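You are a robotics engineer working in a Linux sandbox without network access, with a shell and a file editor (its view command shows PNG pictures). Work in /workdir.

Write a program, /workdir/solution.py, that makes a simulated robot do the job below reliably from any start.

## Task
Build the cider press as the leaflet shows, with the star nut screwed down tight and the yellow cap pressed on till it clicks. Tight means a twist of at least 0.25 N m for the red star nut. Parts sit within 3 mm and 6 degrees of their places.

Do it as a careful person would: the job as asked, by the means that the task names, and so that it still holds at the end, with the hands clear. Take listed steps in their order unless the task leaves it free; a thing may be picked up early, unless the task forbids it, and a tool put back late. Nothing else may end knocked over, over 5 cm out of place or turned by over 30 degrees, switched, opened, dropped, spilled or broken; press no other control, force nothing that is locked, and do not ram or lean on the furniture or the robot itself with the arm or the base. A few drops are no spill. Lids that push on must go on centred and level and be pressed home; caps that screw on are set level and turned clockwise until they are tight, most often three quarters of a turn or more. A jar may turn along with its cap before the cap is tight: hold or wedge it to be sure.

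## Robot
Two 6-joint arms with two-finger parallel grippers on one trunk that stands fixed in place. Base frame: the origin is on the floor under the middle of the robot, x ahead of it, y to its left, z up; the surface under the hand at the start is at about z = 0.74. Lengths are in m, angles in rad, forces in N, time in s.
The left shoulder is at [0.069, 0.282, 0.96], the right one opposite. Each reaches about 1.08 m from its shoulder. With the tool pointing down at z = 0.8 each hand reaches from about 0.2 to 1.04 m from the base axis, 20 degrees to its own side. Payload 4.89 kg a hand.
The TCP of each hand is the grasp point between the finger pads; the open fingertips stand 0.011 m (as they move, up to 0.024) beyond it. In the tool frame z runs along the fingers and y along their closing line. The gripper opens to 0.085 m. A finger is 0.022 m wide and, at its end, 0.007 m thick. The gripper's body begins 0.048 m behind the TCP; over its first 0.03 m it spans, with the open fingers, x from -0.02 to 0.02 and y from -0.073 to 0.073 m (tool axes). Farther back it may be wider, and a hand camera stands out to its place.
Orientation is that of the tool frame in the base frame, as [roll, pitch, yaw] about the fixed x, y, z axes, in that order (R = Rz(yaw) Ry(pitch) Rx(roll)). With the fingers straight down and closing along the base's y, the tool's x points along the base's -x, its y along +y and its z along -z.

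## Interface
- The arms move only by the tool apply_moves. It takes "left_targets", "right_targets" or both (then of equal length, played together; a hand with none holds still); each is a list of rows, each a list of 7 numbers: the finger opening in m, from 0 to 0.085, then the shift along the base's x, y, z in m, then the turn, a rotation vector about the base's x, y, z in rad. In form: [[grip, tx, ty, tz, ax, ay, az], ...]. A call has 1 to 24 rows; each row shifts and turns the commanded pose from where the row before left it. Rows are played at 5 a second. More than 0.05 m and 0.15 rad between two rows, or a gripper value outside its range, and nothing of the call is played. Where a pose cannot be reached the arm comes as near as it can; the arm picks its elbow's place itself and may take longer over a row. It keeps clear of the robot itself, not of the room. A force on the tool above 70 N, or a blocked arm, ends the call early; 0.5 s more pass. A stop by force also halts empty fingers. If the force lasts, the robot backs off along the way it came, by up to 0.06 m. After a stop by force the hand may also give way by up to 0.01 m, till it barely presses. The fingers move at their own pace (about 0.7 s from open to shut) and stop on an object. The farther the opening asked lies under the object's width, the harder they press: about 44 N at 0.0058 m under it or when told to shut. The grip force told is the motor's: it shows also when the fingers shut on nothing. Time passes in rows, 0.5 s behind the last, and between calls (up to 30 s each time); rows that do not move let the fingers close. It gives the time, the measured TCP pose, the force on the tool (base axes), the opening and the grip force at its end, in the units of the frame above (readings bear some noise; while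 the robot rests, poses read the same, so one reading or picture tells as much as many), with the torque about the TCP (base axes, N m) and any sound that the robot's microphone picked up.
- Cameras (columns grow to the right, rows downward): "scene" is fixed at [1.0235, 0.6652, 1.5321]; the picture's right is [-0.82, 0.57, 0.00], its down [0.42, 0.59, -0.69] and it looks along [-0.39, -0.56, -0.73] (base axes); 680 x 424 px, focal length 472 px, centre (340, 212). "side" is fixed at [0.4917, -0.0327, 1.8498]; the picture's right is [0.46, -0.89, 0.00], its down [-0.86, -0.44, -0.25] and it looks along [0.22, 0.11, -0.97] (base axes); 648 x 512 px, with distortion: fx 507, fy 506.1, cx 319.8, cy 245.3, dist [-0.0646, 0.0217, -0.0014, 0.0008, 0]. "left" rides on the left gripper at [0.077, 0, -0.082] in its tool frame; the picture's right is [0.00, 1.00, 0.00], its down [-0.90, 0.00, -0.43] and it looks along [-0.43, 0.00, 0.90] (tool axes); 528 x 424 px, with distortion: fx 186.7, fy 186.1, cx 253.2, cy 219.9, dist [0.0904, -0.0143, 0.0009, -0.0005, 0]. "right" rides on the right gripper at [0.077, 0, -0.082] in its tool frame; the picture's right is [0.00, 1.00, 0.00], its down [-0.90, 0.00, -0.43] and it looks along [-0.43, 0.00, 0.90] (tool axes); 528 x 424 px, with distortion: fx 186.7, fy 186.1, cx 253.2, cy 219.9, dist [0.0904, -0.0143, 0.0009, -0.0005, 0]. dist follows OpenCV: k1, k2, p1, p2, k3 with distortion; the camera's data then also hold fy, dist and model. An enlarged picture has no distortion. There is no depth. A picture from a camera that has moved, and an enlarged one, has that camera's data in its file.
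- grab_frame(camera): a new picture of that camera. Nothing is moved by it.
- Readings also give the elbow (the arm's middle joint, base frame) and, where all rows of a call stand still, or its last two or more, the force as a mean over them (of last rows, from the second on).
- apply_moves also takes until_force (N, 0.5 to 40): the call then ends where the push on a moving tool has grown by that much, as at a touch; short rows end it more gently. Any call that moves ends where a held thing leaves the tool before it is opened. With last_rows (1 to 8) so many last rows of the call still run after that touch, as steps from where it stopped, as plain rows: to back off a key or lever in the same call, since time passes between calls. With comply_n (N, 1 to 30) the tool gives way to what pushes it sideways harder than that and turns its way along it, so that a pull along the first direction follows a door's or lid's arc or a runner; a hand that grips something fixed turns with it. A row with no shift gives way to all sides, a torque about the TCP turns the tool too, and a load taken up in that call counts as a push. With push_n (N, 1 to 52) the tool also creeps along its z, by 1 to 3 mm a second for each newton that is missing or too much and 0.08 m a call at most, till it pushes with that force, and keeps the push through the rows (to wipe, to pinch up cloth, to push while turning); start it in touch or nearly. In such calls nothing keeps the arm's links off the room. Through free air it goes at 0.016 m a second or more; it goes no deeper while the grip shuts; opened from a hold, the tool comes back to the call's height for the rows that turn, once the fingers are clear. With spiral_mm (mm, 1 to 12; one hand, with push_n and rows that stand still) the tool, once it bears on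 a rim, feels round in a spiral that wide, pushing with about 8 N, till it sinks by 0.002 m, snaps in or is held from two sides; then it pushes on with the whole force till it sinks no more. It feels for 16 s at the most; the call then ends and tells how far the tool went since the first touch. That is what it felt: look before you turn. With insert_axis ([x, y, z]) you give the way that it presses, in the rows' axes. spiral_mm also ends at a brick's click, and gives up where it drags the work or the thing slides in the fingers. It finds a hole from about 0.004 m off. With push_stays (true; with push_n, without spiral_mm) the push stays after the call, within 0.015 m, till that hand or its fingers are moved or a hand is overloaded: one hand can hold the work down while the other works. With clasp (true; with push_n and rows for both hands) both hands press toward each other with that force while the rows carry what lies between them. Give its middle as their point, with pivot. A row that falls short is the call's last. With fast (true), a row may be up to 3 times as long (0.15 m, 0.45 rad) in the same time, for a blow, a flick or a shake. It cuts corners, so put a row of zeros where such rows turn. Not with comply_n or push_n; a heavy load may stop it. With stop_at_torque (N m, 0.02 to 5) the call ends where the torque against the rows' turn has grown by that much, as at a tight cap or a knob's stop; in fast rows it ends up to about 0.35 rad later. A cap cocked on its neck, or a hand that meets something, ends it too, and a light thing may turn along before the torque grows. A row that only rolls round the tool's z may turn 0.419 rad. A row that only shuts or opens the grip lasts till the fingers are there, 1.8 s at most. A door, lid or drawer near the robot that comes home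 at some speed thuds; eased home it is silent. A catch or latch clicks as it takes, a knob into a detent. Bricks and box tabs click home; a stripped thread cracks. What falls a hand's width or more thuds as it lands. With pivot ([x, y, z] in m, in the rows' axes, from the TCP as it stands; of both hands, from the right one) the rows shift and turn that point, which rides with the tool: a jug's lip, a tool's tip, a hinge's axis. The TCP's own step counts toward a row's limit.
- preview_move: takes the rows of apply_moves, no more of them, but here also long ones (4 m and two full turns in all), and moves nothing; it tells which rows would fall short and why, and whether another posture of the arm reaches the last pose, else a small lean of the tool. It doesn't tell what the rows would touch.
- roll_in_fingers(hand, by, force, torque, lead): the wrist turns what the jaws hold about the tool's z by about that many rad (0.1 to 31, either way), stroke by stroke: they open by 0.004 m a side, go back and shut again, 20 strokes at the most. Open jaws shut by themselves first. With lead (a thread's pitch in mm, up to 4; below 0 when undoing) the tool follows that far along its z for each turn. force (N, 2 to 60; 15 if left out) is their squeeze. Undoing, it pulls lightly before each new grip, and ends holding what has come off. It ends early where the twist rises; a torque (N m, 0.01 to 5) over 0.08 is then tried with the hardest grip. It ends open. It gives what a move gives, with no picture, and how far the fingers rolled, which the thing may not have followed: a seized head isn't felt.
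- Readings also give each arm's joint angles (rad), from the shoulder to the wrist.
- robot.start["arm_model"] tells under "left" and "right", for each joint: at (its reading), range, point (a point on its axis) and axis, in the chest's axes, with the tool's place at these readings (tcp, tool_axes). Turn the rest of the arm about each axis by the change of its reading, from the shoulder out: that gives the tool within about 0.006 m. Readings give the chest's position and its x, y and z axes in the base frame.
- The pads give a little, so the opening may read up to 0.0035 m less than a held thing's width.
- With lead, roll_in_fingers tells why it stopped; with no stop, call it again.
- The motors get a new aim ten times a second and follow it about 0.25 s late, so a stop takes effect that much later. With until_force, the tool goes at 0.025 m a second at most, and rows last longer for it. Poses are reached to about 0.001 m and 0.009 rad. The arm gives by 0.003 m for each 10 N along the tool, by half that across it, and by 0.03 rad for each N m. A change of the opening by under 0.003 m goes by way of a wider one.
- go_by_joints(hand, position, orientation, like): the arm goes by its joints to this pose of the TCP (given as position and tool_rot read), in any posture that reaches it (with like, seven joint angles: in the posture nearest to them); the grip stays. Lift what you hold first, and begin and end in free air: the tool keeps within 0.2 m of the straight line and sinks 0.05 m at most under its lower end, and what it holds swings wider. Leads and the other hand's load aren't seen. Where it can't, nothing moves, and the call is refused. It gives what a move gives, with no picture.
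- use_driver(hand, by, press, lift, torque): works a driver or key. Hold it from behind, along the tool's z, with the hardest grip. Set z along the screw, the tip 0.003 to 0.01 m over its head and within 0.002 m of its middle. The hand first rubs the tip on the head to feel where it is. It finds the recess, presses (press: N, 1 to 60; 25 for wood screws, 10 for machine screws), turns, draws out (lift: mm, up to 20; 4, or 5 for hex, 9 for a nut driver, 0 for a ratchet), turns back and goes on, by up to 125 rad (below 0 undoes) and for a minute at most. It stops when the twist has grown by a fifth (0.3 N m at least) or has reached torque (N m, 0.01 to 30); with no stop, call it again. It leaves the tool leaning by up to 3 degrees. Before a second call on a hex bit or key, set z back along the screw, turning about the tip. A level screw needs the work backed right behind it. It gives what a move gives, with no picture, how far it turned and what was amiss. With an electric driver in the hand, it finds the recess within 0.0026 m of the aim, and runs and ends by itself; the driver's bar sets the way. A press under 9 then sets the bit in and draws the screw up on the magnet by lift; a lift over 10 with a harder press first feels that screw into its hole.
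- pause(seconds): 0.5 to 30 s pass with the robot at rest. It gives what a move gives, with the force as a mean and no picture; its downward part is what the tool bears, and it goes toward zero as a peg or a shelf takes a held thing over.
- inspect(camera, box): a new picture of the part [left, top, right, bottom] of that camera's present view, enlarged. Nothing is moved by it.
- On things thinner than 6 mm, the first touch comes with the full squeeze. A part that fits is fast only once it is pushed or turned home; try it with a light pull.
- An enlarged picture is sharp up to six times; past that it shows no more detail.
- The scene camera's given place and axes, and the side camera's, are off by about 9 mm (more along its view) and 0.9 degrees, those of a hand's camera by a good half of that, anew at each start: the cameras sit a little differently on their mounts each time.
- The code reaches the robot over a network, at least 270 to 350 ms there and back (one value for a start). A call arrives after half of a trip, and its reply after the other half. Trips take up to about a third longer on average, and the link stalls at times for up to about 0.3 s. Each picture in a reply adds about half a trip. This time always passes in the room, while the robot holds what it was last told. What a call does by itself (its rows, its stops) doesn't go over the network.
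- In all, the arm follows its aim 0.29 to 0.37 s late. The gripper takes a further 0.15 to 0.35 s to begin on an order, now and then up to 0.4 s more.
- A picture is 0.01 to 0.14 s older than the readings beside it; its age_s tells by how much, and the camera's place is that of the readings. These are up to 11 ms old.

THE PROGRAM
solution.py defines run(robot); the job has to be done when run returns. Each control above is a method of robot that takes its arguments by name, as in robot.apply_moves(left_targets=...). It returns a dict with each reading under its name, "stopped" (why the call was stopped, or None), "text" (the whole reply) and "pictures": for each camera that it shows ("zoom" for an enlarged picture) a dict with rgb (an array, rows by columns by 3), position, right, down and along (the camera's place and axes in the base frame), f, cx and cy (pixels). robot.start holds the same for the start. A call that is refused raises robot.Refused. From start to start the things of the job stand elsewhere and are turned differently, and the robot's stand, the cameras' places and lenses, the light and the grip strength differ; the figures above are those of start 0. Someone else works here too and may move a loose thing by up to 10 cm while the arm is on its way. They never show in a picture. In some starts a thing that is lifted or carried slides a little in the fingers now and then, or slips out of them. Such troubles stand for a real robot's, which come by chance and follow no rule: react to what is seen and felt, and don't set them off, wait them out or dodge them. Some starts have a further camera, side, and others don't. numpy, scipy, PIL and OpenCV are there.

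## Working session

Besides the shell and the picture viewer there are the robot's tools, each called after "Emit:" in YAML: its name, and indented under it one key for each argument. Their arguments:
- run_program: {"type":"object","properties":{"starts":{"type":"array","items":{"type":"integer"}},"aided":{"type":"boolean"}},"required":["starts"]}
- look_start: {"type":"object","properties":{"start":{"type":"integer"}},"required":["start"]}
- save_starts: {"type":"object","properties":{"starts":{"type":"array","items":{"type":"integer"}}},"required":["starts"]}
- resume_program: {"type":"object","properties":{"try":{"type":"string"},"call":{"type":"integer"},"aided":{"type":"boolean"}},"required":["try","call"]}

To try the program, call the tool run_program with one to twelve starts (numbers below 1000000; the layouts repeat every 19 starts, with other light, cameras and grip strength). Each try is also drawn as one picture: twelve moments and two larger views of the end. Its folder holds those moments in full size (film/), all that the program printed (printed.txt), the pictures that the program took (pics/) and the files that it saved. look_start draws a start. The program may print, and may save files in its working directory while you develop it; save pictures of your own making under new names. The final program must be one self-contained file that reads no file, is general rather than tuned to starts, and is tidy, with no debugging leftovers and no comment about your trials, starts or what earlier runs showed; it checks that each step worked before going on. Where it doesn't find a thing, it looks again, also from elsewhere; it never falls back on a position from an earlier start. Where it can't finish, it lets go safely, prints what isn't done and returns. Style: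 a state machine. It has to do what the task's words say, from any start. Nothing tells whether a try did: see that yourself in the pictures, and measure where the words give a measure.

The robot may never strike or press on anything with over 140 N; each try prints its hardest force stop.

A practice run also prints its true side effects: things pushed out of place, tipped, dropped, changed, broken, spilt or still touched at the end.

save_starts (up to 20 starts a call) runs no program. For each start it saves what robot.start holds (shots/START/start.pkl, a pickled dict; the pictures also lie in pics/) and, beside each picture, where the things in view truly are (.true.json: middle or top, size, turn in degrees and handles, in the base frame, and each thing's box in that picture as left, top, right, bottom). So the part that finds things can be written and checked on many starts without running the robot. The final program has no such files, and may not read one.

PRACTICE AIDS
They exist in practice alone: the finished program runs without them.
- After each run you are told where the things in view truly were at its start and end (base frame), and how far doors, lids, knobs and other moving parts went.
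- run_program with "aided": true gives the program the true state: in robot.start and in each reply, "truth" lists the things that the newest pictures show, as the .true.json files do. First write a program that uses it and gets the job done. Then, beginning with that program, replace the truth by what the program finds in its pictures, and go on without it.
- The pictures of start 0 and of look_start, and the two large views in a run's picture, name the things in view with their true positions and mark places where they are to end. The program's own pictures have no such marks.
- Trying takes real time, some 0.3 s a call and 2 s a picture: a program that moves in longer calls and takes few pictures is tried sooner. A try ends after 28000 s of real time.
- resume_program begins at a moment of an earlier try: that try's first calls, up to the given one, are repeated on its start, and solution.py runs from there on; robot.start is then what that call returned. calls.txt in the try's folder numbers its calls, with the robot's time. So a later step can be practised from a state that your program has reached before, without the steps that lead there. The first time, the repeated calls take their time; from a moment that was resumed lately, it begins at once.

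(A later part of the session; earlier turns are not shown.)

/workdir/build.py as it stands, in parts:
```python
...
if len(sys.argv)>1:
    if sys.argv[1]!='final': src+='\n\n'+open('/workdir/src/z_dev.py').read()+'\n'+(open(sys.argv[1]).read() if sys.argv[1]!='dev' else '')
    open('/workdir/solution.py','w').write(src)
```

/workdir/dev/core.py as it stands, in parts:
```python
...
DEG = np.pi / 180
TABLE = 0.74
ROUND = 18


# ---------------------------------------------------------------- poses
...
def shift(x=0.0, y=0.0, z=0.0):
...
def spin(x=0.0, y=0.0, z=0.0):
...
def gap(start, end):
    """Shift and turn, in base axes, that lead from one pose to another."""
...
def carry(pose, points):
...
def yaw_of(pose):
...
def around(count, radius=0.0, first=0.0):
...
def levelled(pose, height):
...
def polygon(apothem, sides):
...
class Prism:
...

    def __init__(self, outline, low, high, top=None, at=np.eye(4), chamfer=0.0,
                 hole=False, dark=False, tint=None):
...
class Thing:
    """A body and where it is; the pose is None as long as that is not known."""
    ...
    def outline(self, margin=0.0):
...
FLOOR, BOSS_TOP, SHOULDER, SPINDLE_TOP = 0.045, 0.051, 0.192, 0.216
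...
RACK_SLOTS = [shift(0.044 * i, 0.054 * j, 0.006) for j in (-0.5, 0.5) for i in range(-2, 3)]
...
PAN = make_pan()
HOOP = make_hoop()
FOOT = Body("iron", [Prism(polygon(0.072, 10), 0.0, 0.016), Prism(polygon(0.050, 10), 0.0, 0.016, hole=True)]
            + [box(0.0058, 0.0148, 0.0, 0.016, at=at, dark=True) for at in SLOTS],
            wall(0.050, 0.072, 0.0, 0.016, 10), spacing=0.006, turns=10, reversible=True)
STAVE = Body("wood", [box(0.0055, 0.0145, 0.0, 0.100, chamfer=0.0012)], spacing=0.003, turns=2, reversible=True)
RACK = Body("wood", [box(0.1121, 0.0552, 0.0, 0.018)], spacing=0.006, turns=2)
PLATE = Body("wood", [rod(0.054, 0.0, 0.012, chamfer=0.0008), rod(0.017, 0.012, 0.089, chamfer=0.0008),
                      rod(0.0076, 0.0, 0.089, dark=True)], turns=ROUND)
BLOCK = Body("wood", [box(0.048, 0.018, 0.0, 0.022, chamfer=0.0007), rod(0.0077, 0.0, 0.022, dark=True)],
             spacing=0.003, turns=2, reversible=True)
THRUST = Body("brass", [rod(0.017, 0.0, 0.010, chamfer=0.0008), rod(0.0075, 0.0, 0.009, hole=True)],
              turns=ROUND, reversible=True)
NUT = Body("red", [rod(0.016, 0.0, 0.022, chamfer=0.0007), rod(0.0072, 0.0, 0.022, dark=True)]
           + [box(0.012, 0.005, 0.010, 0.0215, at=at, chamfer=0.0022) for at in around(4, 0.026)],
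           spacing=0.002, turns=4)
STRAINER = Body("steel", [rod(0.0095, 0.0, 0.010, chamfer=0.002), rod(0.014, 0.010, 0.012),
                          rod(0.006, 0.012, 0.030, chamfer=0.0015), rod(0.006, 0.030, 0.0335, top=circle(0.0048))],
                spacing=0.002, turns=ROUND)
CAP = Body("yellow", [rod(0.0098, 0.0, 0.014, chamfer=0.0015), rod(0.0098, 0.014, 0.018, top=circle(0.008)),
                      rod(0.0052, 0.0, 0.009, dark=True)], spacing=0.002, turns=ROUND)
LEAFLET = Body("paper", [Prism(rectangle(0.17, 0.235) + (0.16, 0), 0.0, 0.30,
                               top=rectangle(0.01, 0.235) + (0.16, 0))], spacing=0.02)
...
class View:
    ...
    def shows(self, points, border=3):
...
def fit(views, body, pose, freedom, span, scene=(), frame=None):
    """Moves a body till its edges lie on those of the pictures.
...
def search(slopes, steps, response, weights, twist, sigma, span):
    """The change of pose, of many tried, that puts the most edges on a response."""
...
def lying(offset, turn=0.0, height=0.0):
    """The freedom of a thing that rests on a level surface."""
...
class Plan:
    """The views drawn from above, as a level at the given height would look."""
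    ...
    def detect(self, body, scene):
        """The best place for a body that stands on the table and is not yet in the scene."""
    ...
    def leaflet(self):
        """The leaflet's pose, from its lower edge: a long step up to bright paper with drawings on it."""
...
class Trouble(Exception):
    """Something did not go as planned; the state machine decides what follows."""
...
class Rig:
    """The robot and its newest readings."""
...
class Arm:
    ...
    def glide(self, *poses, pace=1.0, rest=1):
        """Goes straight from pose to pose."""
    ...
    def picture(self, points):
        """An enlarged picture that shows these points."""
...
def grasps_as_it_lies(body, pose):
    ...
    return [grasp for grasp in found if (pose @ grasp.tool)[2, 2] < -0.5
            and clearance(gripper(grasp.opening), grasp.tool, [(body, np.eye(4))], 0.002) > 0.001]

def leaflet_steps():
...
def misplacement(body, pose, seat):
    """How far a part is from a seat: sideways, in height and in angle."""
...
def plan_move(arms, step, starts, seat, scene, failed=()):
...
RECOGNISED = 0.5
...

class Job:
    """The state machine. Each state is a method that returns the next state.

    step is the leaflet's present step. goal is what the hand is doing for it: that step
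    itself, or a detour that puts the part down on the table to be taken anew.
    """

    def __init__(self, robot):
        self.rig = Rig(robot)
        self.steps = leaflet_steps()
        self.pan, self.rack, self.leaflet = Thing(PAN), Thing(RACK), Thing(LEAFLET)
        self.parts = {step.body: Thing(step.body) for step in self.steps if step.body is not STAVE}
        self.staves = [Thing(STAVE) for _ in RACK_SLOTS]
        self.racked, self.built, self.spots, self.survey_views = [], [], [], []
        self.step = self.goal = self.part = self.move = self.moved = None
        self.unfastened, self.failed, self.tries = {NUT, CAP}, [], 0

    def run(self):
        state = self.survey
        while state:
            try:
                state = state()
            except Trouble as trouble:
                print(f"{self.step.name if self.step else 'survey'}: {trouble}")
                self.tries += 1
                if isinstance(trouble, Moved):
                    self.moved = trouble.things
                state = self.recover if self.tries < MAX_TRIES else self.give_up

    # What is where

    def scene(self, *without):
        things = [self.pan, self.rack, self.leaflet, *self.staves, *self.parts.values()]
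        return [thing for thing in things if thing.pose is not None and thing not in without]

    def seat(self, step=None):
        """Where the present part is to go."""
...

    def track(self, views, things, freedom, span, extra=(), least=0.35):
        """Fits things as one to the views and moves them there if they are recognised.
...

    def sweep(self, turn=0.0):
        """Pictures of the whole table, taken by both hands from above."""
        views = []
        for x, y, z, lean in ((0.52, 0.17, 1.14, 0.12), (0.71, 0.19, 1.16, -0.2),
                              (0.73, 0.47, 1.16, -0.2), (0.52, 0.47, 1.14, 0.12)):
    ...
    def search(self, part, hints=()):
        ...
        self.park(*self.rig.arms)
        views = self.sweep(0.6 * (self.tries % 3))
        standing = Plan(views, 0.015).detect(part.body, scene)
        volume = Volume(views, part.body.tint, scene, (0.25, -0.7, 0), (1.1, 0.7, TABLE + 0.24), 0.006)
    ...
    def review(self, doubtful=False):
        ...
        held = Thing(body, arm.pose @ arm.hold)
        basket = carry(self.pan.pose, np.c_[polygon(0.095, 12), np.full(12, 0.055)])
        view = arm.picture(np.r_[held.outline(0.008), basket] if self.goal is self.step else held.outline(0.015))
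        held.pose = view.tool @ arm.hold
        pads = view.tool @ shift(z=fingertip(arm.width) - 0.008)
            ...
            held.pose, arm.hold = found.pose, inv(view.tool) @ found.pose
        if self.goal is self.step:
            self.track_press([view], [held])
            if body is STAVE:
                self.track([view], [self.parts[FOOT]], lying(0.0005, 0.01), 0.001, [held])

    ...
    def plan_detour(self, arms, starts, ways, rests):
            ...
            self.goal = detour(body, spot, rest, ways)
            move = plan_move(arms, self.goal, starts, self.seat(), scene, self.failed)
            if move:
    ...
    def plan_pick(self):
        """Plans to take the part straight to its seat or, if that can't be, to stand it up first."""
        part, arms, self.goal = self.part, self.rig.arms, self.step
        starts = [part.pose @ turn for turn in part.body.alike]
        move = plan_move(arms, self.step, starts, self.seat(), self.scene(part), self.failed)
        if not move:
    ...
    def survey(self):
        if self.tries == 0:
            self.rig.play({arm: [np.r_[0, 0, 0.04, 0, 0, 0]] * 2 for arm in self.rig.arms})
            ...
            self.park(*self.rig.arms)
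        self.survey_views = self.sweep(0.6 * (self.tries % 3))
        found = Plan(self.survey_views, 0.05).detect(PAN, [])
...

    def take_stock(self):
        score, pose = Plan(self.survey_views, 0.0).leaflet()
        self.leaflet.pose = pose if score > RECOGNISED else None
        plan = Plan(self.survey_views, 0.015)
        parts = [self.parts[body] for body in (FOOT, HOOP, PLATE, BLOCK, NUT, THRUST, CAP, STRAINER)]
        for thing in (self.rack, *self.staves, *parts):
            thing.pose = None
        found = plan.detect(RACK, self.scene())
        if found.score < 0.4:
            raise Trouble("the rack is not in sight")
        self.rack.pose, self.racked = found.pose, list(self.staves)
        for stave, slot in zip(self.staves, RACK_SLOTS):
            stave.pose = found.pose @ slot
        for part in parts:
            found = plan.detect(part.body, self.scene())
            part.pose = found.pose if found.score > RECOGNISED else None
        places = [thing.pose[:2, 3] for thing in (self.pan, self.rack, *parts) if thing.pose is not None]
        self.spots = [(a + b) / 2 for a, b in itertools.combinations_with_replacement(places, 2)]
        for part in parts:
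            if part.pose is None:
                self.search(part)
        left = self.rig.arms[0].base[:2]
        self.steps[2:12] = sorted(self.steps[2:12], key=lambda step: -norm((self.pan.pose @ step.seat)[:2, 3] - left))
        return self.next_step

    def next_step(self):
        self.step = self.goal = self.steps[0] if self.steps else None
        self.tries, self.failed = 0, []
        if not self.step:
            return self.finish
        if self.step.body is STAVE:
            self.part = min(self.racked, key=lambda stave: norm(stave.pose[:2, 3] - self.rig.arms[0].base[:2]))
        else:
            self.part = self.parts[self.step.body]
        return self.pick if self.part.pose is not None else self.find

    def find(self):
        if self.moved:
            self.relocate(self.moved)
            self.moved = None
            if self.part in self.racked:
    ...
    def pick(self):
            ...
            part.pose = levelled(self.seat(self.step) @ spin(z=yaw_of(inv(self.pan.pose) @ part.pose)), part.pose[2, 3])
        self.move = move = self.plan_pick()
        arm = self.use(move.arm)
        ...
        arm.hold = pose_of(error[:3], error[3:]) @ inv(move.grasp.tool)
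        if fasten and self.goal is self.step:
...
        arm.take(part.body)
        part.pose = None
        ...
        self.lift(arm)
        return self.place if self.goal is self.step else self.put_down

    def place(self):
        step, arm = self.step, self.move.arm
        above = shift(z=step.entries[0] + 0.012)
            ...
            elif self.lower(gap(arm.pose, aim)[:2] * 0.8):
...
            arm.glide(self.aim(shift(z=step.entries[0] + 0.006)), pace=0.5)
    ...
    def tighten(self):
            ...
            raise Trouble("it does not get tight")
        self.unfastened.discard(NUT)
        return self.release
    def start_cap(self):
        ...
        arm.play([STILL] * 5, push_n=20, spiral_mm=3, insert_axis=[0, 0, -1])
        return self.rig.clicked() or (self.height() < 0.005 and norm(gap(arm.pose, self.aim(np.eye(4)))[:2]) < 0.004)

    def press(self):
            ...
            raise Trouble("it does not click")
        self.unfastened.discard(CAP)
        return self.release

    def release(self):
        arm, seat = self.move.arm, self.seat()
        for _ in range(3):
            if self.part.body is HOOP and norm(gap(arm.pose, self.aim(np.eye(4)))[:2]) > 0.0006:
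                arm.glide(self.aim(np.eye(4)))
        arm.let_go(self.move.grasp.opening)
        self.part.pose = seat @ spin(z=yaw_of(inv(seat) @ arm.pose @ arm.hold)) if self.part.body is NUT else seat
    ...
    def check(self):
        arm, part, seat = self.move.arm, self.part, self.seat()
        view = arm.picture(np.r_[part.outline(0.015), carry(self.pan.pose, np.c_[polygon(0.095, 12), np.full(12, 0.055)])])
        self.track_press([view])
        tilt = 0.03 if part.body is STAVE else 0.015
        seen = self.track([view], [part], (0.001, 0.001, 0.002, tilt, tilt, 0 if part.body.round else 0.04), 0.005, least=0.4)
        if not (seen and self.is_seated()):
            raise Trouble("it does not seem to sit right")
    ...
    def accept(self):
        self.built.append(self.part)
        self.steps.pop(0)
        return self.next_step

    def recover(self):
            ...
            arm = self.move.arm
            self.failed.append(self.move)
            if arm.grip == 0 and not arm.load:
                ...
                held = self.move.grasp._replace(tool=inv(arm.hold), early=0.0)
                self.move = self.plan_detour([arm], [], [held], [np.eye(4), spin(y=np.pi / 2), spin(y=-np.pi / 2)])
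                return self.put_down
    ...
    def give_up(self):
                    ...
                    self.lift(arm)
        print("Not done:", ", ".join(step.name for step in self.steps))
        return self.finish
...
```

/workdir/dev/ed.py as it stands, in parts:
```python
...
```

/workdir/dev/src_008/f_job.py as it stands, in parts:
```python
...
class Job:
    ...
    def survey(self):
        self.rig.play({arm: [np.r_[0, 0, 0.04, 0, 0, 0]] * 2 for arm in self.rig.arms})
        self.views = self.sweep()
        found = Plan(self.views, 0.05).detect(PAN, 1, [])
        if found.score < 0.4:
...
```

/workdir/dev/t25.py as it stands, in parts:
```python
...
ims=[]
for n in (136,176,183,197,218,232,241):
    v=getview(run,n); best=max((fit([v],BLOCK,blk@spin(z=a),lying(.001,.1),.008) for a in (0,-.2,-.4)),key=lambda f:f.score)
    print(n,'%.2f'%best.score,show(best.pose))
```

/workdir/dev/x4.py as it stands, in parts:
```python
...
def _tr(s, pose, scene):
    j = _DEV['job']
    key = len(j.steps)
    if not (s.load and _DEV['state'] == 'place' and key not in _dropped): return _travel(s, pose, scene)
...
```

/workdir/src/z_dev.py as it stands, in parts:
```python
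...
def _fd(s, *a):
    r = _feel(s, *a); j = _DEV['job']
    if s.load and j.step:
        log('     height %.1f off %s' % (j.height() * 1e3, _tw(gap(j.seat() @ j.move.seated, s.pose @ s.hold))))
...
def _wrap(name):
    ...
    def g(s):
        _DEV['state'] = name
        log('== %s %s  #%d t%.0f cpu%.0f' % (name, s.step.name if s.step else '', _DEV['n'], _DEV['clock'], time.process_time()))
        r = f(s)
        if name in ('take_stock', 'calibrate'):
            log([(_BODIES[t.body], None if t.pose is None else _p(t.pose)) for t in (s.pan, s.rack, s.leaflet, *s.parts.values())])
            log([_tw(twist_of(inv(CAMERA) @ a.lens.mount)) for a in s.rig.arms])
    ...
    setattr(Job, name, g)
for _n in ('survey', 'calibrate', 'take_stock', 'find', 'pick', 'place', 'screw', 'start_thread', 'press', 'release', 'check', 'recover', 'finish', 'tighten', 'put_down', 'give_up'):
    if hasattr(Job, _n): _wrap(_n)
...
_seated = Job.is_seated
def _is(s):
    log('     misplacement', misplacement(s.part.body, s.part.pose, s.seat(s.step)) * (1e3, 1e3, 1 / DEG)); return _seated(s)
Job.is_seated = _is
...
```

```bash
cd /workdir/dev; sed -i 's/for n in (136,176,183,197,218,232,241)/for n in (91,103,104,107,108,117,119,121,123,131,136)/; s/    v=getview(run,n); best/    try: v=getview(run,n)\n    except ValueError: continue\n    best/' t25.py; python3 t25.py; cd ..; ./lg.sh 015_start14 '== place thrust' '== find thrust' | cut -c1-220 | head -8
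```

```text
91 0.70 709.09 14.92 890.47 yaw -89.90 lean 0.42
104 0.46 709.76 15.14 890.47 yaw -111.03 lean 0.42
107 0.49 709.55 16.17 890.47 yaw -114.02 lean 0.42
108 0.69 709.43 15.29 890.47 yaw -114.44 lean 0.42
117 0.00 709.42 14.67 890.47 yaw -89.97 lean 0.42
119 0.32 710.08 13.56 890.47 yaw -112.39 lean 0.42
121 0.00 709.42 14.67 890.47 yaw -89.97 lean 0.42
123 0.00 709.42 14.67 890.47 yaw -89.97 lean 0.42
131 0.44 710.09 15.96 890.47 yaw -113.97 lean 0.42
136 0.37 710.31 16.05 890.47 yaw -114.10 lean 0.42
== place thrust ring #97 t273 cpu60
 #98 t278 r n20 g0 sum(-143.8 308.9 198.4 | 0 -0.1 30.2) -> [ 730.5 -11. 1024. ] y-152.6 w0.2 gf22 F[-0.1 -0.2 -0.7] T[ 0.02 0.04 -0.01] heard: thud row 17 : the held thing left the tool 
PRINT thrust ring: the right hand lost what it held
== recover thrust ring #98 t278 cpu60
 #99 t279 r n1 g12 sum(0 0 0 | 0 0 0) -> [ 731.1 -11.9 1024.8] y-152.8 w12.0 gf0 F[ 0.1 -0.2 0.6] T[-0.01 0.01 0. ] 
 #100 t281 r n4 g12 sum(0 0 30.0 | 0 0 0) -> [ 731. -11.7 1055.1] y-152.7 w12.0 gf0 F[-0.7 -0.3 0.4] T[0.01 0. 0. ] 
== find thrust ring #100 t281 cpu60
== place thrust ring #129 t355 cpu81
```

```bash
cd /workdir; cp -r src dev/src_015; python3 - <<'E'
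import sys,re; sys.path.insert(0,'dev')
from ed import sub
F='f_job.py'
sub(F,'''class Job:
    """The state machine. Each state is a method that returns the next state.

    step is the leaflet's present step. goal is what the hand is doing for it: that step
    itself, or a detour that puts the part down on the table to be taken anew.
    """

    def __init__(self, robot):
        self.rig = Rig(robot)
        self.steps = leaflet_steps()
        self.pan, self.rack, self.leaflet = Thing(PAN), Thing(RACK), Thing(LEAFLET)
        self.parts = {step.body: Thing(step.body) for step in self.steps if step.body is not STAVE}
        self.staves = [Thing(STAVE) for _ in RACK_SLOTS]
        self.racked, self.built, self.spots, self.survey_views = [], [], [], []
        self.step = self.goal = self.part = self.move = self.moved = None
        self.unfastened, self.failed, self.tries = {NUT, CAP}, [], 0

    def run(self):
        state = self.survey
        while state:
            try:
                state = state()
            except Trouble as trouble:
                print(f"{self.step.name if self.step else 'survey'}: {trouble}")
                self.tries += 1
                if isinstance(trouble, Moved):
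                    self.moved = trouble.things
                state = self.recover if self.tries < MAX_TRIES else self.give_up

    # What is where

    def scene(self, *without):
        things = [self.pan, self.rack, self.leaflet, *self.staves, *self.parts.values()]
        return [thing for thing in things if thing.pose is not None and thing not in without]
''','''class Part(Thing):
    """A part of the kit, its step of the leaflet, and what has gone wrong with it so far."""

    def __init__(self, step):
        super().__init__(step.body)
        self.step, self.tries, self.failed = step, 0, []
        self.loose = step.body in (NUT, CAP)


class Job:
    """The state machine. Each state is a method that returns the next state.

    part is the part whose turn it is. goal is what the hand is doing with it: its step
    of the leaflet, or a detour that puts it down on the table to be taken anew.
    """

    def __init__(self, robot):
        self.rig = Rig(robot)
        self.pan, self.rack, self.leaflet = Thing(PAN), Thing(RACK), Thing(LEAFLET)
        self.parts = [Part(step) for step in leaflet_steps()]
        self.foot = next(part for part in self.parts if part.body is FOOT)
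        self.racked, self.built, self.spots, self.survey_views = [], [], [], []
        self.part, self.goal, self.move, self.moved = self.parts[0], None, None, None

    def run(self):
        state = self.survey
        while state:
            try:
                state = state()
            except Trouble as trouble:
                print(f"{self.part.step.name if self.goal else 'survey'}: {trouble}")
                self.part.tries += 1
                if isinstance(trouble, Moved):
                    self.moved = trouble.things
                state = self.recover if self.part.tries < MAX_TRIES else self.give_up

    # What is where

    def scene(self, *without):
        things = [self.pan, self.rack, self.leaflet, *self.parts]
        return [thing for thing in things if thing.pose is not None and thing not in without]
''')
s=open('src/'+F).read()
a=s.index('    def seat(self, step=None):'); b=s.index('    def track(self, views')
s=s[:a]+'''    def seat_of(self, part):
        base = self.foot.pose @ shift(z=-FLOOR) if part.body is STAVE else self.pan.pose
        return base @ part.step.seat

    def seat(self):
        """Where the hand is to put the present part."""
        return self.goal.seat if self.on_detour() else self.seat_of(self.part)

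    def on_detour(self):
        return self.goal is not self.part.step

    def aim(self, offset=HERE):
        """The tool's pose that holds the part at this offset from its seat."""
        return self.seat() @ offset @ self.move.seated @ inv(self.move.arm.hold)

    def height(self):
        """How far the held part is above its seat."""
        return self.move.arm.pose[2, 3] - self.aim()[2, 3]

    def is_seated(self, part):
        limits = SEATED * min(1, 0.75 + 0.1 * part.tries)
        return (misplacement(part.body, part.pose, self.seat_of(part)) < limits).all()

    def is_in_press(self, part):
        """Whether a part is only left to be fastened or set straight."""
        limits = {NUT: (0.004, 0.02, 0.2), CAP: (0.004, 0.02, 0.2), HOOP: (0.006, 0.004, 4), BLOCK: (0.003, 0.004, 4)}
        return (misplacement(part.body, part.pose, self.seat_of(part)) < limits.get(part.body, 0)).all()

    def basket(self):
        """Points round the rim of the pan."""
        return carry(self.pan.pose, np.c_[polygon(0.095, 12), np.full(12, 0.055)])

'''+s[b:]
a=s.index('    def take_stock(self):'); b=s.index('        self.move = move = self.plan_pick()')
s=s[:a]+'''    def take_stock(self):
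        score, pose = Plan(self.survey_views, 0.0).leaflet()
        self.leaflet.pose = pose if score > RECOGNISED else None
        plan = Plan(self.survey_views, 0.015)
        for thing in (self.rack, *self.parts):
            thing.pose = None
        found = plan.detect(RACK, self.scene())
        if found.score < 0.4:
            raise Trouble("the rack is not in sight")
        self.rack.pose, self.racked = found.pose, [part for part in self.parts if part.body is STAVE]
        left = self.rig.arms[0].base[:2]
        steps = sorted((stave.step for stave in self.racked), key=lambda step: -norm((self.pan.pose @ step.seat)[:2, 3] - left))
        poses = sorted((found.pose @ slot for slot in RACK_SLOTS), key=lambda pose: norm(pose[:2, 3] - left))
        for stave, step, pose in zip(self.racked, steps, poses):
            stave.step, stave.pose = step, pose
        parts = [part for body in (FOOT, HOOP, PLATE, BLOCK, NUT, THRUST, CAP, STRAINER)
                 for part in self.parts if part.body is body]
        for part in parts:
            found = plan.detect(part.body, self.scene())
            part.pose = found.pose if found.score > RECOGNISED else None
        places = [thing.pose[:2, 3] for thing in (self.pan, self.rack, *parts) if thing.pose is not None]
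        self.spots = [(a + b) / 2 for a, b in itertools.combinations_with_replacement(places, 2)]
        for part in parts:
            if part.pose is None:
                self.search(part)
        return self.next_step

    def next_step(self):
        waiting = [part for part in self.parts if part not in self.built]
        if not waiting:
            return self.finish
        self.part, self.goal = waiting[0], waiting[0].step
        return self.find if self.part.pose is None or self.part.tries else self.audit

    def find(self):
        part = self.part
        if self.moved:
            self.relocate(self.moved)
            self.moved = None
            if part in self.racked:
                return self.pick
        if not self.search(part, [shift(z=height) @ self.seat_of(part) for height in (0, *part.step.entries)]):
            raise Trouble("it is not in sight")
        if part in self.racked:
            self.racked.remove(part)
        return self.accept if self.is_seated(part) and not part.loose else self.audit

    def audit(self):
        """Before the nut locks them: takes up again the parts that have been knocked out of place."""
        if self.part.body is not NUT or self.is_in_press(self.part):
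            return self.pick
        views = self.look_round(self.pan.middle, 0.13)
        self.track_press(views)
        for part in [part for part in self.built if part.body in (STRAINER, HOOP, BLOCK) and part.tries < 4]:
            turns = [HERE] if part.body.round else around(24)[:12]
            found = max((fit(views, part.body, part.pose @ turn, lying(0.002, 0.1, 0.001), 0.012, self.scene(part))
                         for turn in turns), key=lambda found: found.score)
            part.pose = found.pose
            if found.score < 0.4 or not self.is_seated(part):
                print(f"{part.step.name}: it seems to have shifted")
                part.tries += 1
                self.built.remove(part)
                return self.next_step
        return self.pick

    def pick(self):
        part, in_press = self.part, self.is_in_press(self.part)
        if in_press and part.loose:
            part.pose = levelled(self.seat_of(part) @ spin(z=yaw_of(inv(self.pan.pose) @ part.pose)), part.pose[2, 3])
'''+s[b:]
open('src/'+F,'w').write(s)
sub(F,'''        if fasten and self.goal is self.step:
            return self.start_thread if part.body is NUT else self.press
''','''        if in_press and not self.on_detour():
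            return {NUT: self.start_thread, CAP: self.press}.get(part.body, self.align)
''')
sub(F,'return self.place if self.goal is self.step else self.put_down','return self.put_down if self.on_detour() else self.place')
sub(F,'''        basket = carry(self.pan.pose, np.c_[polygon(0.095, 12), np.full(12, 0.055)])
        view = arm.picture(np.r_[held.outline(0.008), basket] if self.goal is self.step else held.outline(0.015))
''','''        view = arm.picture(held.outline(0.015) if self.on_detour() else np.r_[held.outline(0.008), self.basket()])
''')
sub(F,'''        if self.goal is self.step:
            self.track_press([view], [held])''','''        if not self.on_detour():
            self.track_press([view], [held])''')
sub(F,'[self.parts[FOOT]], lying','[self.foot], lying')
sub(F,'''            move = plan_move(arms, self.goal, starts, self.seat(), scene, self.failed)''','''            move = plan_move(arms, self.goal, starts, self.seat(), scene, self.part.failed)''')
sub(F,'part, arms, self.goal = self.part, self.rig.arms, self.step','part, arms, self.goal = self.part, self.rig.arms, self.part.step')
sub(F,'plan_move(arms, self.step, starts, self.seat(), self.scene(part), self.failed)','plan_move(arms, part.step, starts, self.seat(), self.scene(part), part.failed)')
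sub(F,'views = self.sweep(0.6 * (self.tries % 3))\n        standing','views = self.sweep()\n        standing')
sub(F,'self.survey_views = self.sweep(0.6 * (self.tries % 3))','self.survey_views = self.sweep()')
sub(F,'''    def sweep(self, turn=0.0):
        """Pictures of the whole table, taken by both hands from above."""
        views = []
''','''    def sweep(self):
        """Pictures of the whole table, taken by both hands from above, and from elsewhere on each new try."""
        views, turn = [], 0.6 * (self.part.tries % 3)
''')
sub(F,'if self.tries == 0:','if self.part.tries == 0:')
sub(F,'step, arm = self.step, self.move.arm','step, arm = self.part.step, self.move.arm')
sub(F,'self.unfastened.discard(NUT)','self.part.loose = False')
sub(F,'self.unfastened.discard(CAP)','self.part.loose = False')
sub(F,'self.aim(np.eye(4)))[:2]) < 0.004','self.aim())[:2]) < 0.004')
sub(F,'''    def release(self):
        arm, seat = self.move.arm, self.seat()
        for _ in range(3):
            if self.part.body is HOOP and norm(gap(arm.pose, self.aim(np.eye(4)))[:2]) > 0.0006:
                arm.glide(self.aim(np.eye(4)))
''','''    def align(self):
        """Turns and centres a part that rests on its seat."""
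        arm = self.move.arm
        angles = [yaw_of(inv(self.seat() @ turn) @ arm.pose @ arm.hold) for turn in self.goal.turns]
        nearest = np.argmin(np.abs(angles))
        self.move = self.move._replace(seated=self.goal.turns[nearest])
        arm.glide(*(self.aim(spin(z=angle)) for angle in np.linspace(angles[nearest], 0, int(abs(angles[nearest]) / 0.1) + 2)[1:]))
        for _ in range(2):
            if norm(gap(arm.pose, self.aim())[:2]) > 0.0006:
                arm.glide(self.aim())
        return self.release

    def release(self):
        arm, seat = self.move.arm, self.seat()
''')
sub(F,'return self.start_thread if step.body is NUT else self.release','return {NUT: self.start_thread, HOOP: self.align}.get(step.body, self.release)')
sub(F,'''        arm, part, seat = self.move.arm, self.part, self.seat()
        view = arm.picture(np.r_[part.outline(0.015), carry(self.pan.pose, np.c_[polygon(0.095, 12), np.full(12, 0.055)])])
''','''        part = self.part
        view = self.move.arm.picture(np.r_[part.outline(0.015), self.basket()])
''')
sub(F,'if not (seen and self.is_seated()):','if not (seen and self.is_seated(part)):')
sub(F,'''        self.steps.pop(0)
''','')
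sub(F,'''        if not self.step:
            return self.survey''','''        if not self.goal:
            return self.survey''')
sub(F,'self.failed.append(self.move)','self.part.failed.append(self.move)')
sub(F,'[np.eye(4), spin(y=np.pi / 2), spin(y=-np.pi / 2)]','[HERE, spin(y=np.pi / 2), spin(y=-np.pi / 2)]')
sub(F,'step.name for step in self.steps))','part.step.name for part in self.parts if part not in self.built))')
sub('a_shapes.py','ROUND = 18\n','ROUND = 18\nHERE = np.eye(4)\n')
sub('a_shapes.py','at=np.eye(4)','at=HERE')
sub('e_steps.py','[(body, np.eye(4))]','[(body, HERE)]')
D='z_dev.py'
sub(D,"if s.load and j.step:","if s.load and j.goal:")
sub(D,"s.step.name if s.step else ''","s.part.step.name if s.goal else ''")
sub(D,"(s.pan, s.rack, s.leaflet, *s.parts.values())","(s.pan, s.rack, s.leaflet, *s.parts) if t.body is not STAVE")
sub(D,"'screw',","'screw', 'audit', 'align',")
sub(D,'''def _is(s):
    log('     misplacement', misplacement(s.part.body, s.part.pose, s.seat(s.step)) * (1e3, 1e3, 1 / DEG)); return _seated(s)''','''def _is(s, p):
    log('     misplacement', p.step.name, misplacement(p.body, p.pose, s.seat_of(p)) * (1e3, 1e3, 1 / DEG)); return _seated(s, p)''')
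sub('/workdir/dev/x4.py','key = len(j.steps)','key = j.parts.index(j.part)')
E
grep -n "self\.step\b\|self\.tries\|self\.failed\|unfastened\|self\.staves\|self\.steps" src/f_job.py; python3 build.py dev/x4.py; python3 -m pyflakes dev/core.py 2>&1 | head
```

```text
29:        self.step, self.tries, self.failed = step, 0, []
python3.13: No module named pyflakes
```

Emit:
run_program:
  starts: [16,3]
  aided: true

```text
start 16: the program ran to its end; ended at 755 s after 199 calls; force stops 0; side effects: none; picture: runs/016_start16/film.png
truly, at the start (base frame, m): cider press pan middle [0.76, -0.037, 0.848], turned -92.0 degrees; slotted foot ring middle [0.614, 0.328, 0.748], turned -80.0 degrees; oak stave middle [0.917, 0.289, 0.796], turned -127.0 degrees; oak stave middle [0.891, 0.253, 0.796], turned -127.0 degrees; oak stave middle [0.864, 0.218, 0.796], turned -127.0 degrees; oak stave middle [0.838, 0.183, 0.796], turned -127.0 degrees; oak stave middle [0.811, 0.148, 0.796], turned -127.0 degrees; oak stave middle [0.96, 0.256, 0.796], turned -127.0 degrees; oak stave middle [0.934, 0.221, 0.796], turned -127.0 degrees; oak stave middle [0.908, 0.186, 0.796], turned -127.0 degrees; oak stave middle [0.881, 0.151, 0.796], turned -127.0 degrees; oak stave middle [0.855, 0.115, 0.796], turned -127.0 degrees; top hoop middle [0.742, -0.265, 0.748], turned -69.0 degrees; pressing plate middle [0.756, -0.493, 0.785], turned -7.0 degrees; pressure block middle [0.551, -0.264, 0.751], turned 120.0 degrees; thrust ring middle [0.545, 0.015, 0.745], turned 99.0 degrees
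truly, at the end (base frame, m): cider press pan middle [0.76, -0.037, 0.848], turned -92.0 degrees; slotted foot ring middle [0.771, -0.037, 0.793], turned -128.0 degrees; oak stave middle [0.917, 0.289, 0.796], turned -127.0 degrees; oak stave middle [0.891, 0.253, 0.796], turned -127.0 degrees; oak stave middle [0.864, 0.218, 0.796], turned -127.0 degrees; oak stave middle [0.838, 0.183, 0.796], turned -127.0 degrees; oak stave middle [0.773, 0.174, 0.745], turned -116.0 degrees; oak stave middle [0.96, 0.256, 0.796], turned -127.0 degrees; oak stave middle [0.934, 0.221, 0.796], turned -127.0 degrees; oak stave middle [0.908, 0.186, 0.796], turned -127.0 degrees; oak stave middle [0.881, 0.151, 0.796], turned -127.0 degrees; oak stave middle [0.855, 0.115, 0.796], turned -127.0 degrees; top hoop middle [0.742, -0.265, 0.748], turned -69.0 degrees; pressing plate middle [0.756, -0.493, 0.785], turned -7.0 degrees; pressure block middle [0.551, -0.264, 0.751], turned 120.0 degrees; thrust ring middle [0.545, 0.015, 0.745], turned 99.0 degrees
35 strainer: it is not where it was
68 foot ring: induced drop
118 stave: induced drop
144 stave: no way to put it down is in reach
153 stave: no way to put it down is in reach
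162 stave: no way to put it down is in reach
171 stave: no way to put it down is in reach
180 stave: no way to put it down is in reach
189 stave: no way to put it down is in reach
198 stave: no way to put it down is in reach
198 Not done: stave, stave, stave, stave, stave, stave, stave, stave, stave, stave, top hoop, pressing plate, pressure block, thrust ring, star nut, yellow cap
end t754 calls 199

start 3: the program ran to its end; ended at 1709 s after 613 calls; force stops 0; side effects: none; picture: runs/016_start3/film.png
truly, at the start (base frame, m): cider press pan middle [0.698, -0.077, 0.848], turned -93.0 degrees; slotted foot ring middle [0.579, 0.166, 0.748], turned 85.0 degrees; oak stave middle [0.729, 0.289, 0.796], turned -98.0 degrees; oak stave middle [0.723, 0.246, 0.796], turned -98.0 degrees; oak stave middle [0.718, 0.202, 0.796], turned -98.0 degrees; oak stave middle [0.712, 0.158, 0.796], turned -98.0 degrees; oak stave middle [0.706, 0.115, 0.796], turned -98.0 degrees; oak stave middle [0.783, 0.282, 0.796], turned -98.0 degrees; oak stave middle [0.777, 0.238, 0.796], turned -98.0 degrees; oak stave middle [0.771, 0.195, 0.796], turned -98.0 degrees; oak stave middle [0.765, 0.151, 0.796], turned -98.0 degrees; oak stave middle [0.76, 0.108, 0.796], turned -98.0 degrees; top hoop middle [0.729, -0.33, 0.748], turned -16.0 degrees; pressing plate middle [0.744, -0.536, 0.785], turned -23.0 degrees; pressure block middle [0.561, -0.238, 0.751], turned -97.0 degrees; thrust ring middle [0.568, -0.335, 0.745], turned 17.0 degrees
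truly, at the end (base frame, m): cider press pan middle [0.698, -0.077, 0.848], turned -93.0 degrees; slotted foot ring middle [0.71, -0.077, 0.793], turned -166.0 degrees; oak stave middle [0.767, -0.1, 0.835], turned 159.0 degrees; oak stave middle [0.743, -0.129, 0.835], turned -57.0 degrees; oak stave middle [0.769, -0.062, 0.835], turned -166.0 degrees; oak stave middle [0.706, -0.139, 0.835], turned -93.0 degrees; oak stave middle [0.749, -0.03, 0.835], turned -130.0 degrees; oak stave middle [0.67, -0.124, 0.835], turned -129.0 degrees; oak stave middle [0.723, 0.244, 0.776], turned -94.0 degrees; oak stave middle [0.771, 0.195, 0.796], turned -98.0 degrees; oak stave middle [0.765, 0.151, 0.796], turned -98.0 degrees; oak stave middle [0.76, 0.108, 0.796], turned -98.0 degrees; top hoop middle [0.729, -0.33, 0.748], turned -16.0 degrees; pressing plate middle [0.744, -0.536, 0.785], turned -23.0 degrees; pressure block middle [0.561, -0.238, 0.751], turned -97.0 degrees; thrust ring middle [0.568, -0.335, 0.745], turned 17.0 degrees
54 foot ring: induced drop
107 stave: induced drop
158 stave: it is not in sight
186 stave: the right arm fell short of its aim
321 stave: induced drop
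372 stave: it is not in sight
392 stave: the right arm fell short of its aim
442 stave: it is not in sight
492 stave: it is not in sight
512 stave: the right arm fell short of its aim
561 stave: it is not in sight
611 stave: it is not in sight
611 Not done: stave, stave, stave, stave, top hoop, pressing plate, pressure block, thrust ring, star nut, yellow cap
end t1709 calls 613
```

```bash
cd /workdir; ./lg.sh 016_start16 '== place stave' '#150' | grep -v "^ #[0-9]* t" | cut -c1-220 | head -30; echo; ./lg.sh 016_start3 '#106 ' '#260' | grep -v "^ #[0-9]* t\|fit STAVE s0.[0-4]\|fit PAN" | cut -c1-220 | head -50; ./lg.sh 016_start3 '#184 ' '#188' | cut -c1-260
```

```text
== place stave #116 t329 cpu86
 INDUCED DROP at row 4
PRINT stave: induced drop
== recover stave #118 t334 cpu86
== find stave #120 t338 cpu86
 #127 fit STAVE s0.04 n47 [1002.6 243.7 740.0 y50.4 l0.0] d(-1.4 4.7 0 | 0 0 -0.3) 
 #127 fit STAVE s0.10 n101 [943.6 149.9 740.1 y57.2 l0.0] d(2.6 -2.1 0.1 | 0 0 0.9) 
 #127 fit STAVE s0.08 n97 [910.2 105.8 740.1 y58.0 l0.0] d(2.2 -1.2 0.1 | 0 0 1.8) 
 #127 fit STAVE s0.07 n106 [978.9 194.2 740.3 y57.1 l0.0] d(4.9 0.2 0.3 | 0 0 0.9) 
 #127 fit STAVE s0.04 n73 [929.9 146.4 740.1 y84.5 l0.0] d(0.9 3.4 0.1 | 0 0 0.1) 
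 #134 LOCATE3 STAVE cpu4 s0.81 n191 [771.3 173.8 747.8 y-99.0 l88.7] s0.78 n232 [769.8 174.1 751.2 y-165.7 l86.9] s0.77 n230 [771.1 173.9 748.2 y72.6 l89.4]
 truth [773. 174. 745.] -116.0 90
 #144 LOCATE4 STAVE cpu9 s0.77 n540 [772.9 173.7 746.1 y62.5 l89.9] s0.77 n539 [772.9 173.7 746.1 y-116.9 l89.9] s0.77 n539 [772.9 173.7 746.1 y-117.0 l89.9]
 truth [773. 174. 745.] -116.0 90
 misplacement stave [203.37 145.31 115.75]
== audit stave #144 t398 cpu110
== pick stave #144 t398 cpu110
 plan stave none
 plan detour none
 plan detour none
 plan detour none
 plan detour none
PRINT stave: no way to put it down is in reach
== recover stave #144 t398 cpu147
== find stave #144 t398 cpu147

PRINT stave: induced drop
== recover stave #107 t300 cpu79
== find stave #109 t304 cpu79
 #122 LOCATE2 STAVE cpu3 s0.14 n286 [435.1 -521.6 777.4 y-47.2 l52.0] s0.07 n245 [431.5 -518.7 779.3 y-179.7 l44.2] s0.06 n264 [415.0 -542.5 746.5 y119.1 l88.8]
 truth [706. 115. 796.] -98.0 0
 #131 LOCATE3 STAVE cpu6 s0.14 n259 [359.7 -598.9 790.0 y-5.9 l0.0] s0.13 n303 [362.1 -597.3 790.0 y-78.4 l0.0] s0.12 n328 [363.2 -593.1 790.0 y-104.7 l0.0]
 truth [706. 115. 796.] -98.0 0
 #140 LOCATE4 STAVE cpu7 s0.10 n391 [366.5 -610.8 784.0 y-143.5 l42.3] s0.10 n421 [371.8 -607.2 765.4 y64.7 l73.6] s0.09 n524 [377.2 -610.1 754.9 y63.1 l84.4]
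 truth [706. 115. 796.] -98.0 0
 #149 LOCATE5 STAVE cpu7 s0.12 n330 [368.1 -504.0 790.0 y89.3 l0.0] s0.09 n495 [397.1 -497.6 786.8 y62.3 l27.4] s0.08 n576 [416.1 -410.3 746.7 y-90.0 l87.6]
 truth [706. 115. 796.] -98.0 0
 #158 LOCATE6 STAVE cpu6 s0.38 n42 [737.7 -136.4 767.3 y126.5 l82.0] s0.29 n181 [738.9 -133.7 784.0 y-155.0 l84.7] s0.25 n43 [712.4 -132.3 767.2 y-94.4 l84.2]
 truth [760. 108. 796.] -98.0 0
PRINT stave: it is not in sight
== recover stave #158 t445 cpu123
== find stave #158 t445 cpu123
 #171 LOCATE7 STAVE cpu5 s0.06 n245 [372.5 -446.5 790.5 y-25.1 l32.8] s0.06 n288 [304.7 -359.9 790.0 y-49.9 l0.0] s0.06 n288 [311.6 -425.4 768.6 y-29.6 l62.0]
 truth [706. 115. 796.] -98.0 0
 #180 LOCATE8 STAVE cpu6 s0.13 n517 [402.1 -492.8 778.1 y166.3 l53.4] s0.10 n562 [394.0 -478.7 760.2 y-103.4 l74.0] s0.09 n504 [393.5 -457.6 758.7 y26.0 l86.4]
 truth [706. 115. 796.] -98.0 0
PRINT stave: the right arm fell short of its aim
== recover stave #186 t536 cpu147
== find stave #186 t536 cpu147
 #199 LOCATE9 STAVE cpu5 s0.75 n477 [672.1 289.7 769.3 y62.5 l74.5] s0.16 n240 [655.9 -688.3 761.8 y112.5 l83.4] s0.13 n222 [651.6 -686.1 780.7 y-71.9 l62.1]
 truth [673. 290. 768.] -123.0 106
 #208 LOCATE10 STAVE cpu7 s0.82 n514 [673.1 289.6 769.6 y62.6 l73.8] s0.82 n514 [673.1 289.6 769.6 y62.6 l73.8] s0.82 n514 [673.1 289.6 769.6 y62.6 l73.8]
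 truth [673. 290. 768.] -123.0 106
 misplacement stave [437.52 117.26 106.64]
== audit stave #208 t590 cpu171
== pick stave #208 t590 cpu171
 plan stave none
 plan detour 
 left tilt 58 w11 early 0
 #211 fit STAVE s0.86 n127 [634.4 316.4 754.8 y62.9 l74.0] d(0.7 -0.7 -0.8 | 0.3 0 0.1) truth-fit [-0.8 1.1 -0.6] yaw -123.0 tilt 106
== put_down stave #215 t621 cpu178
 #217 fit STAVE s0.75 n21 [579.6 165.7 765.2 y100.0 l0.2] d(-0.4 0.2 0 | 0 0 0.1) truth-fit [-0.4 0.2 -2.2] yaw -80.0 tilt 179
 #217 fit STAVE s0.76 n22 [581.4 165.9 764.5 y100.0 l1.7] d(-1.6 0.2 2.8 | 0 1.8 0) truth-fit [-3.8 -0.4 -1.5] yaw -80.0 tilt 179
 height 1.7 off (0.3 -0.6 1.6 | -0.1 0.2 0.1)
== pick stave #221 t636 cpu180
 plan stave 
 left tilt 36 w11 early 0
 #223 fit STAVE s0.92 n100 [578.9 164.2 740.8 y-80.7 l0.0] d(-0.8 -0.3 0.8 | 0 0 -0.8) truth-fit [-0.9 -0.2 -0.8] yaw -80.0 tilt 180
== place stave #227 t646 cpu181
 #230 fit STAVE s0.91 n68 [787.4 -106.0 897.9 y159.0 l0.6] d(-0.3 0 -0.2 | -0.3 0.2 0.2) truth-fit [-0. 0.4 -1.9] yaw 159.0 tilt 180
 #230 fit STAVE s0.91 n68 [787.4 -105.9 898.0 y159.0 l0.6] d(-0.3 0 -0.3 | -0.3 0.2 0.2) truth-fit [-0.1 0.3 -2. ] yaw 159.0 tilt 180
 #230 fit FOOT s0.91 n269 [710.5 -77.0 786.2 y-92.8 l0.2] d(0 0 0 | 0 0 -0.1) truth-fit [-0.5 -0.9 -1.2] yaw -165.0 tilt 180
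 #232 fit STAVE s0.87 n68 [767.9 -98.2 813.1 y159.0 l0.5] d(0.2 0 -0.1 | 0 0.4 0) truth-fit [-0. -0.3 -1.1] yaw 159.0 tilt 180
 #232 fit STAVE s0.88 n69 [768.1 -97.5 813.3 y159.0 l0.5] d(0.6 0 -0.8 | 0 0.4 0) truth-fit [-0.3 -1. -1.3] yaw 159.0 tilt 180
 #232 fit FOOT s0.86 n276 [710.3 -77.1 786.5 y-92.8 l0.2] d(-0.1 0 0 | 0 0 -0.1) truth-fit [-0.3 -0.9 -1.5] yaw -165.0 tilt 180
 height 0.1 off (0.2 -0.8 0.1 | -0.2 -0.1 0.2)
 #184 t531 r n15 g85 sum(-73.4 32.2 77.1 | -0.8 -2.2 82.8) -> [ 271.3 -298.9 1060.7] y118.5 w85.4 gf0 F[0.3 0.3 0.4] T[ 0.02 -0.03 -0.01] 
 #186 t536 r n20 g85 sum(-23.0 -89.6 0.6 | 13.9 -4.5 84.1) -> [ 222.3 -382.2 1097.5] y178.9 w85.4 gf0 F[ 0. 0.3 -0.7] T[ 0.02 0.03 -0.03] right hand out of reach, approached as far as the arm can: row 12 (row 12: the arm would meet the robot's body; short by 0
PRINT stave: the right arm fell short of its aim
== recover stave #186 t536 cpu147
== find stave #186 t536 cpu147
 #187 t538 r n10 g85 sum(177.7 -297.8 62.5 | -3.9 4.1 -27.6) -> [ 399.9 -680.6 1160.6] y151.5 w85.4 gf0 F[-0.9 0.4 -0.8] T[0. 0.04 0.02] 
 #188 t543 l n16 g12 sum(118.8 -509.0 -19.8 | -1.4 6.0 -28.8) -> [ 520.2 169.6 1140.9] y179.7 w12.1 gf0 F[ 0.7 -0.2 0. ] T[ 0.01 -0.01 0. ] 
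```

```bash
cd /workdir; ./lg.sh 016_start3 '== place foot' '== pick stave' | grep  "FOOT\|INDUC" | cut -c1-200 | tail -8 | cut -c1-170; ./lg.sh 016_start3 '#319 ' '#380' | grep -v "^ #[0-9]* t\|fit STAVE s0.[0-4]\|fit PAN" | cut -c1-220 | head -16; cd dev; python3 - <<'E'
from vt import *
run='016_start3'
F=fits(run); ns=[f['views'][0][0] for f in F if f['items'][0][0]=='FOOT' and f['state']=='pick']; print(ns)
L=pickle.load(open(f'/workdir/runs/{run}/locs.pkl','rb'))
print([(k,l['views']) for k,l in enumerate(L) if k in (2,9,13,14,15,16)])
ims=[draw(getview(run,n),[],k=1) for n in ns[:2]]
for k in (2,):
    for n in L[k]['views']:
        v=getview(run,n)
        if v.shows(np.array([.673,.29,.768])): ims.append(draw(v,[],k=1))
k=[k for k,l in enumerate(L) if l['views'][0]>321][0]
for n in L[k]['views']:
    v=getview(run,n)
    if v.shows(np.array([.723,.244,.776])): ims.append(draw(v,[],k=1))
grid(ims,'/workdir/s1.png',3,1,[str(i) for i in range(len(ims))])
E
```

```text
 #69 LOCATE0 FOOT cpu5 s0.38 n377 [627.0 13.0 760.3 y48.8 l5.4] s0.24 n409 [659.7 515.2 810.0 y43.3 l80.2] s0.23 n580 [633.4 515.5 805.3 y40.1 l79.5]
 #79 LOCATE1 FOOT cpu10 s0.63 n1222 [624.1 15.5 785.0 y-59.5 l29.3] s0.27 n967 [627.2 13.3 765.7 y49.0 l8.3] s0.25 n1223 [620.5 17.5 772.1 y18.4 l30.7]
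 #84 fit FOOT s0.75 n296 [626.0 12.4 776.3 y156.0 l28.6] d(-0.6 -0.1 -1.8 | 0.3 0.6 -0.6) truth-fit [ 0.4 -0.4 -0.3] yaw -133.0 tilt 151
 #90 fit FOOT s0.77 n200 [712.1 -77.0 968.5 y123.2 l0.4] d(-0.3 -0.2 0.3 | -0.2 -0.1 0) truth-fit [-0.1 0. -0.5] yaw -165.0 tilt 179
 #90 fit FOOT s0.78 n201 [712.4 -77.1 968.3 y123.1 l0.4] d(-0.4 -0.3 0.7 | -0.1 -0.1 0) truth-fit [-0.3 0. -0.3] yaw -165.0 tilt 179
 #92 fit FOOT s0.71 n191 [709.0 -76.1 801.7 y122.7 l0.3] d(0.1 0.1 0 | 0.1 0 0) truth-fit [-0. 0.1 -0.7] yaw -165.0 tilt 180
 #92 fit FOOT s0.71 n191 [709.0 -76.1 801.7 y122.7 l0.3] d(0.1 0.1 0.1 | 0.1 0 0.1) truth-fit [-0. 0.1 -0.7] yaw -165.0 tilt 180
 #97 fit FOOT s0.70 n295 [709.8 -78.1 785.7 y-92.9 l0.2] d(-0.2 -0.7 0.5 | 0.2 -0.1 0.2) truth-fit [ 0.2 0.1 -0.7] yaw -165.0 tilt 180
== place stave #319 t843 cpu206
 INDUCED DROP at row 2
PRINT stave: induced drop
== recover stave #321 t847 cpu207
== find stave #323 t850 cpu207
 #336 LOCATE11 STAVE cpu5 s0.16 n267 [434.5 -532.4 753.1 y-48.9 l86.9] s0.10 n288 [441.6 -523.2 782.2 y-173.1 l39.0] s0.08 n288 [423.6 -532.9 748.8 y-156.1 l85.6]
 truth [ 670. -124. 835.] -129.0 0
 #345 LOCATE12 STAVE cpu7 s0.17 n247 [384.9 -610.3 788.8 y78.3 l21.7] s0.17 n230 [367.3 -605.5 790.0 y-75.1 l0.0] s0.15 n281 [359.7 -603.5 787.2 y179.8 l7.9]
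 truth [ 670. -124. 835.] -129.0 0
 #354 LOCATE13 STAVE cpu6 s0.10 n403 [403.8 -287.7 789.9 y-25.5 l23.6] s0.10 n379 [401.5 -293.7 789.1 y-141.6 l29.9] s0.08 n492 [414.1 -297.1 779.5 y4.4 l32.5]
 truth [ 670. -124. 835.] -129.0 0
 #363 LOCATE14 STAVE cpu7 s0.11 n502 [373.1 -486.0 786.9 y16.2 l25.6] s0.11 n548 [366.4 -485.8 788.7 y158.0 l22.2] s0.11 n525 [365.7 -492.2 790.1 y-76.5 l11.0]
 truth [ 670. -124. 835.] -129.0 0
 #372 LOCATE15 STAVE cpu2 s0.08 n435 [714.3 -15.2 834.8 y74.6 l2.4] s0.07 n506 [712.5 -14.8 851.1 y78.2 l1.5]
 truth [749. -30. 835.] -130.0 0
PRINT stave: it is not in sight
[48, 84]
[(2, [112, 113, 115, 116, 118, 119, 121, 122]), (9, [189, 190, 192, 193, 195, 196, 198, 199]), (13, [348, 350, 352, 354]), (14, [357, 359, 361, 363]), (15, [366, 368, 370, 372]), (16, [376, 377, 379, 380, 382, 383, 385, 386])]
```

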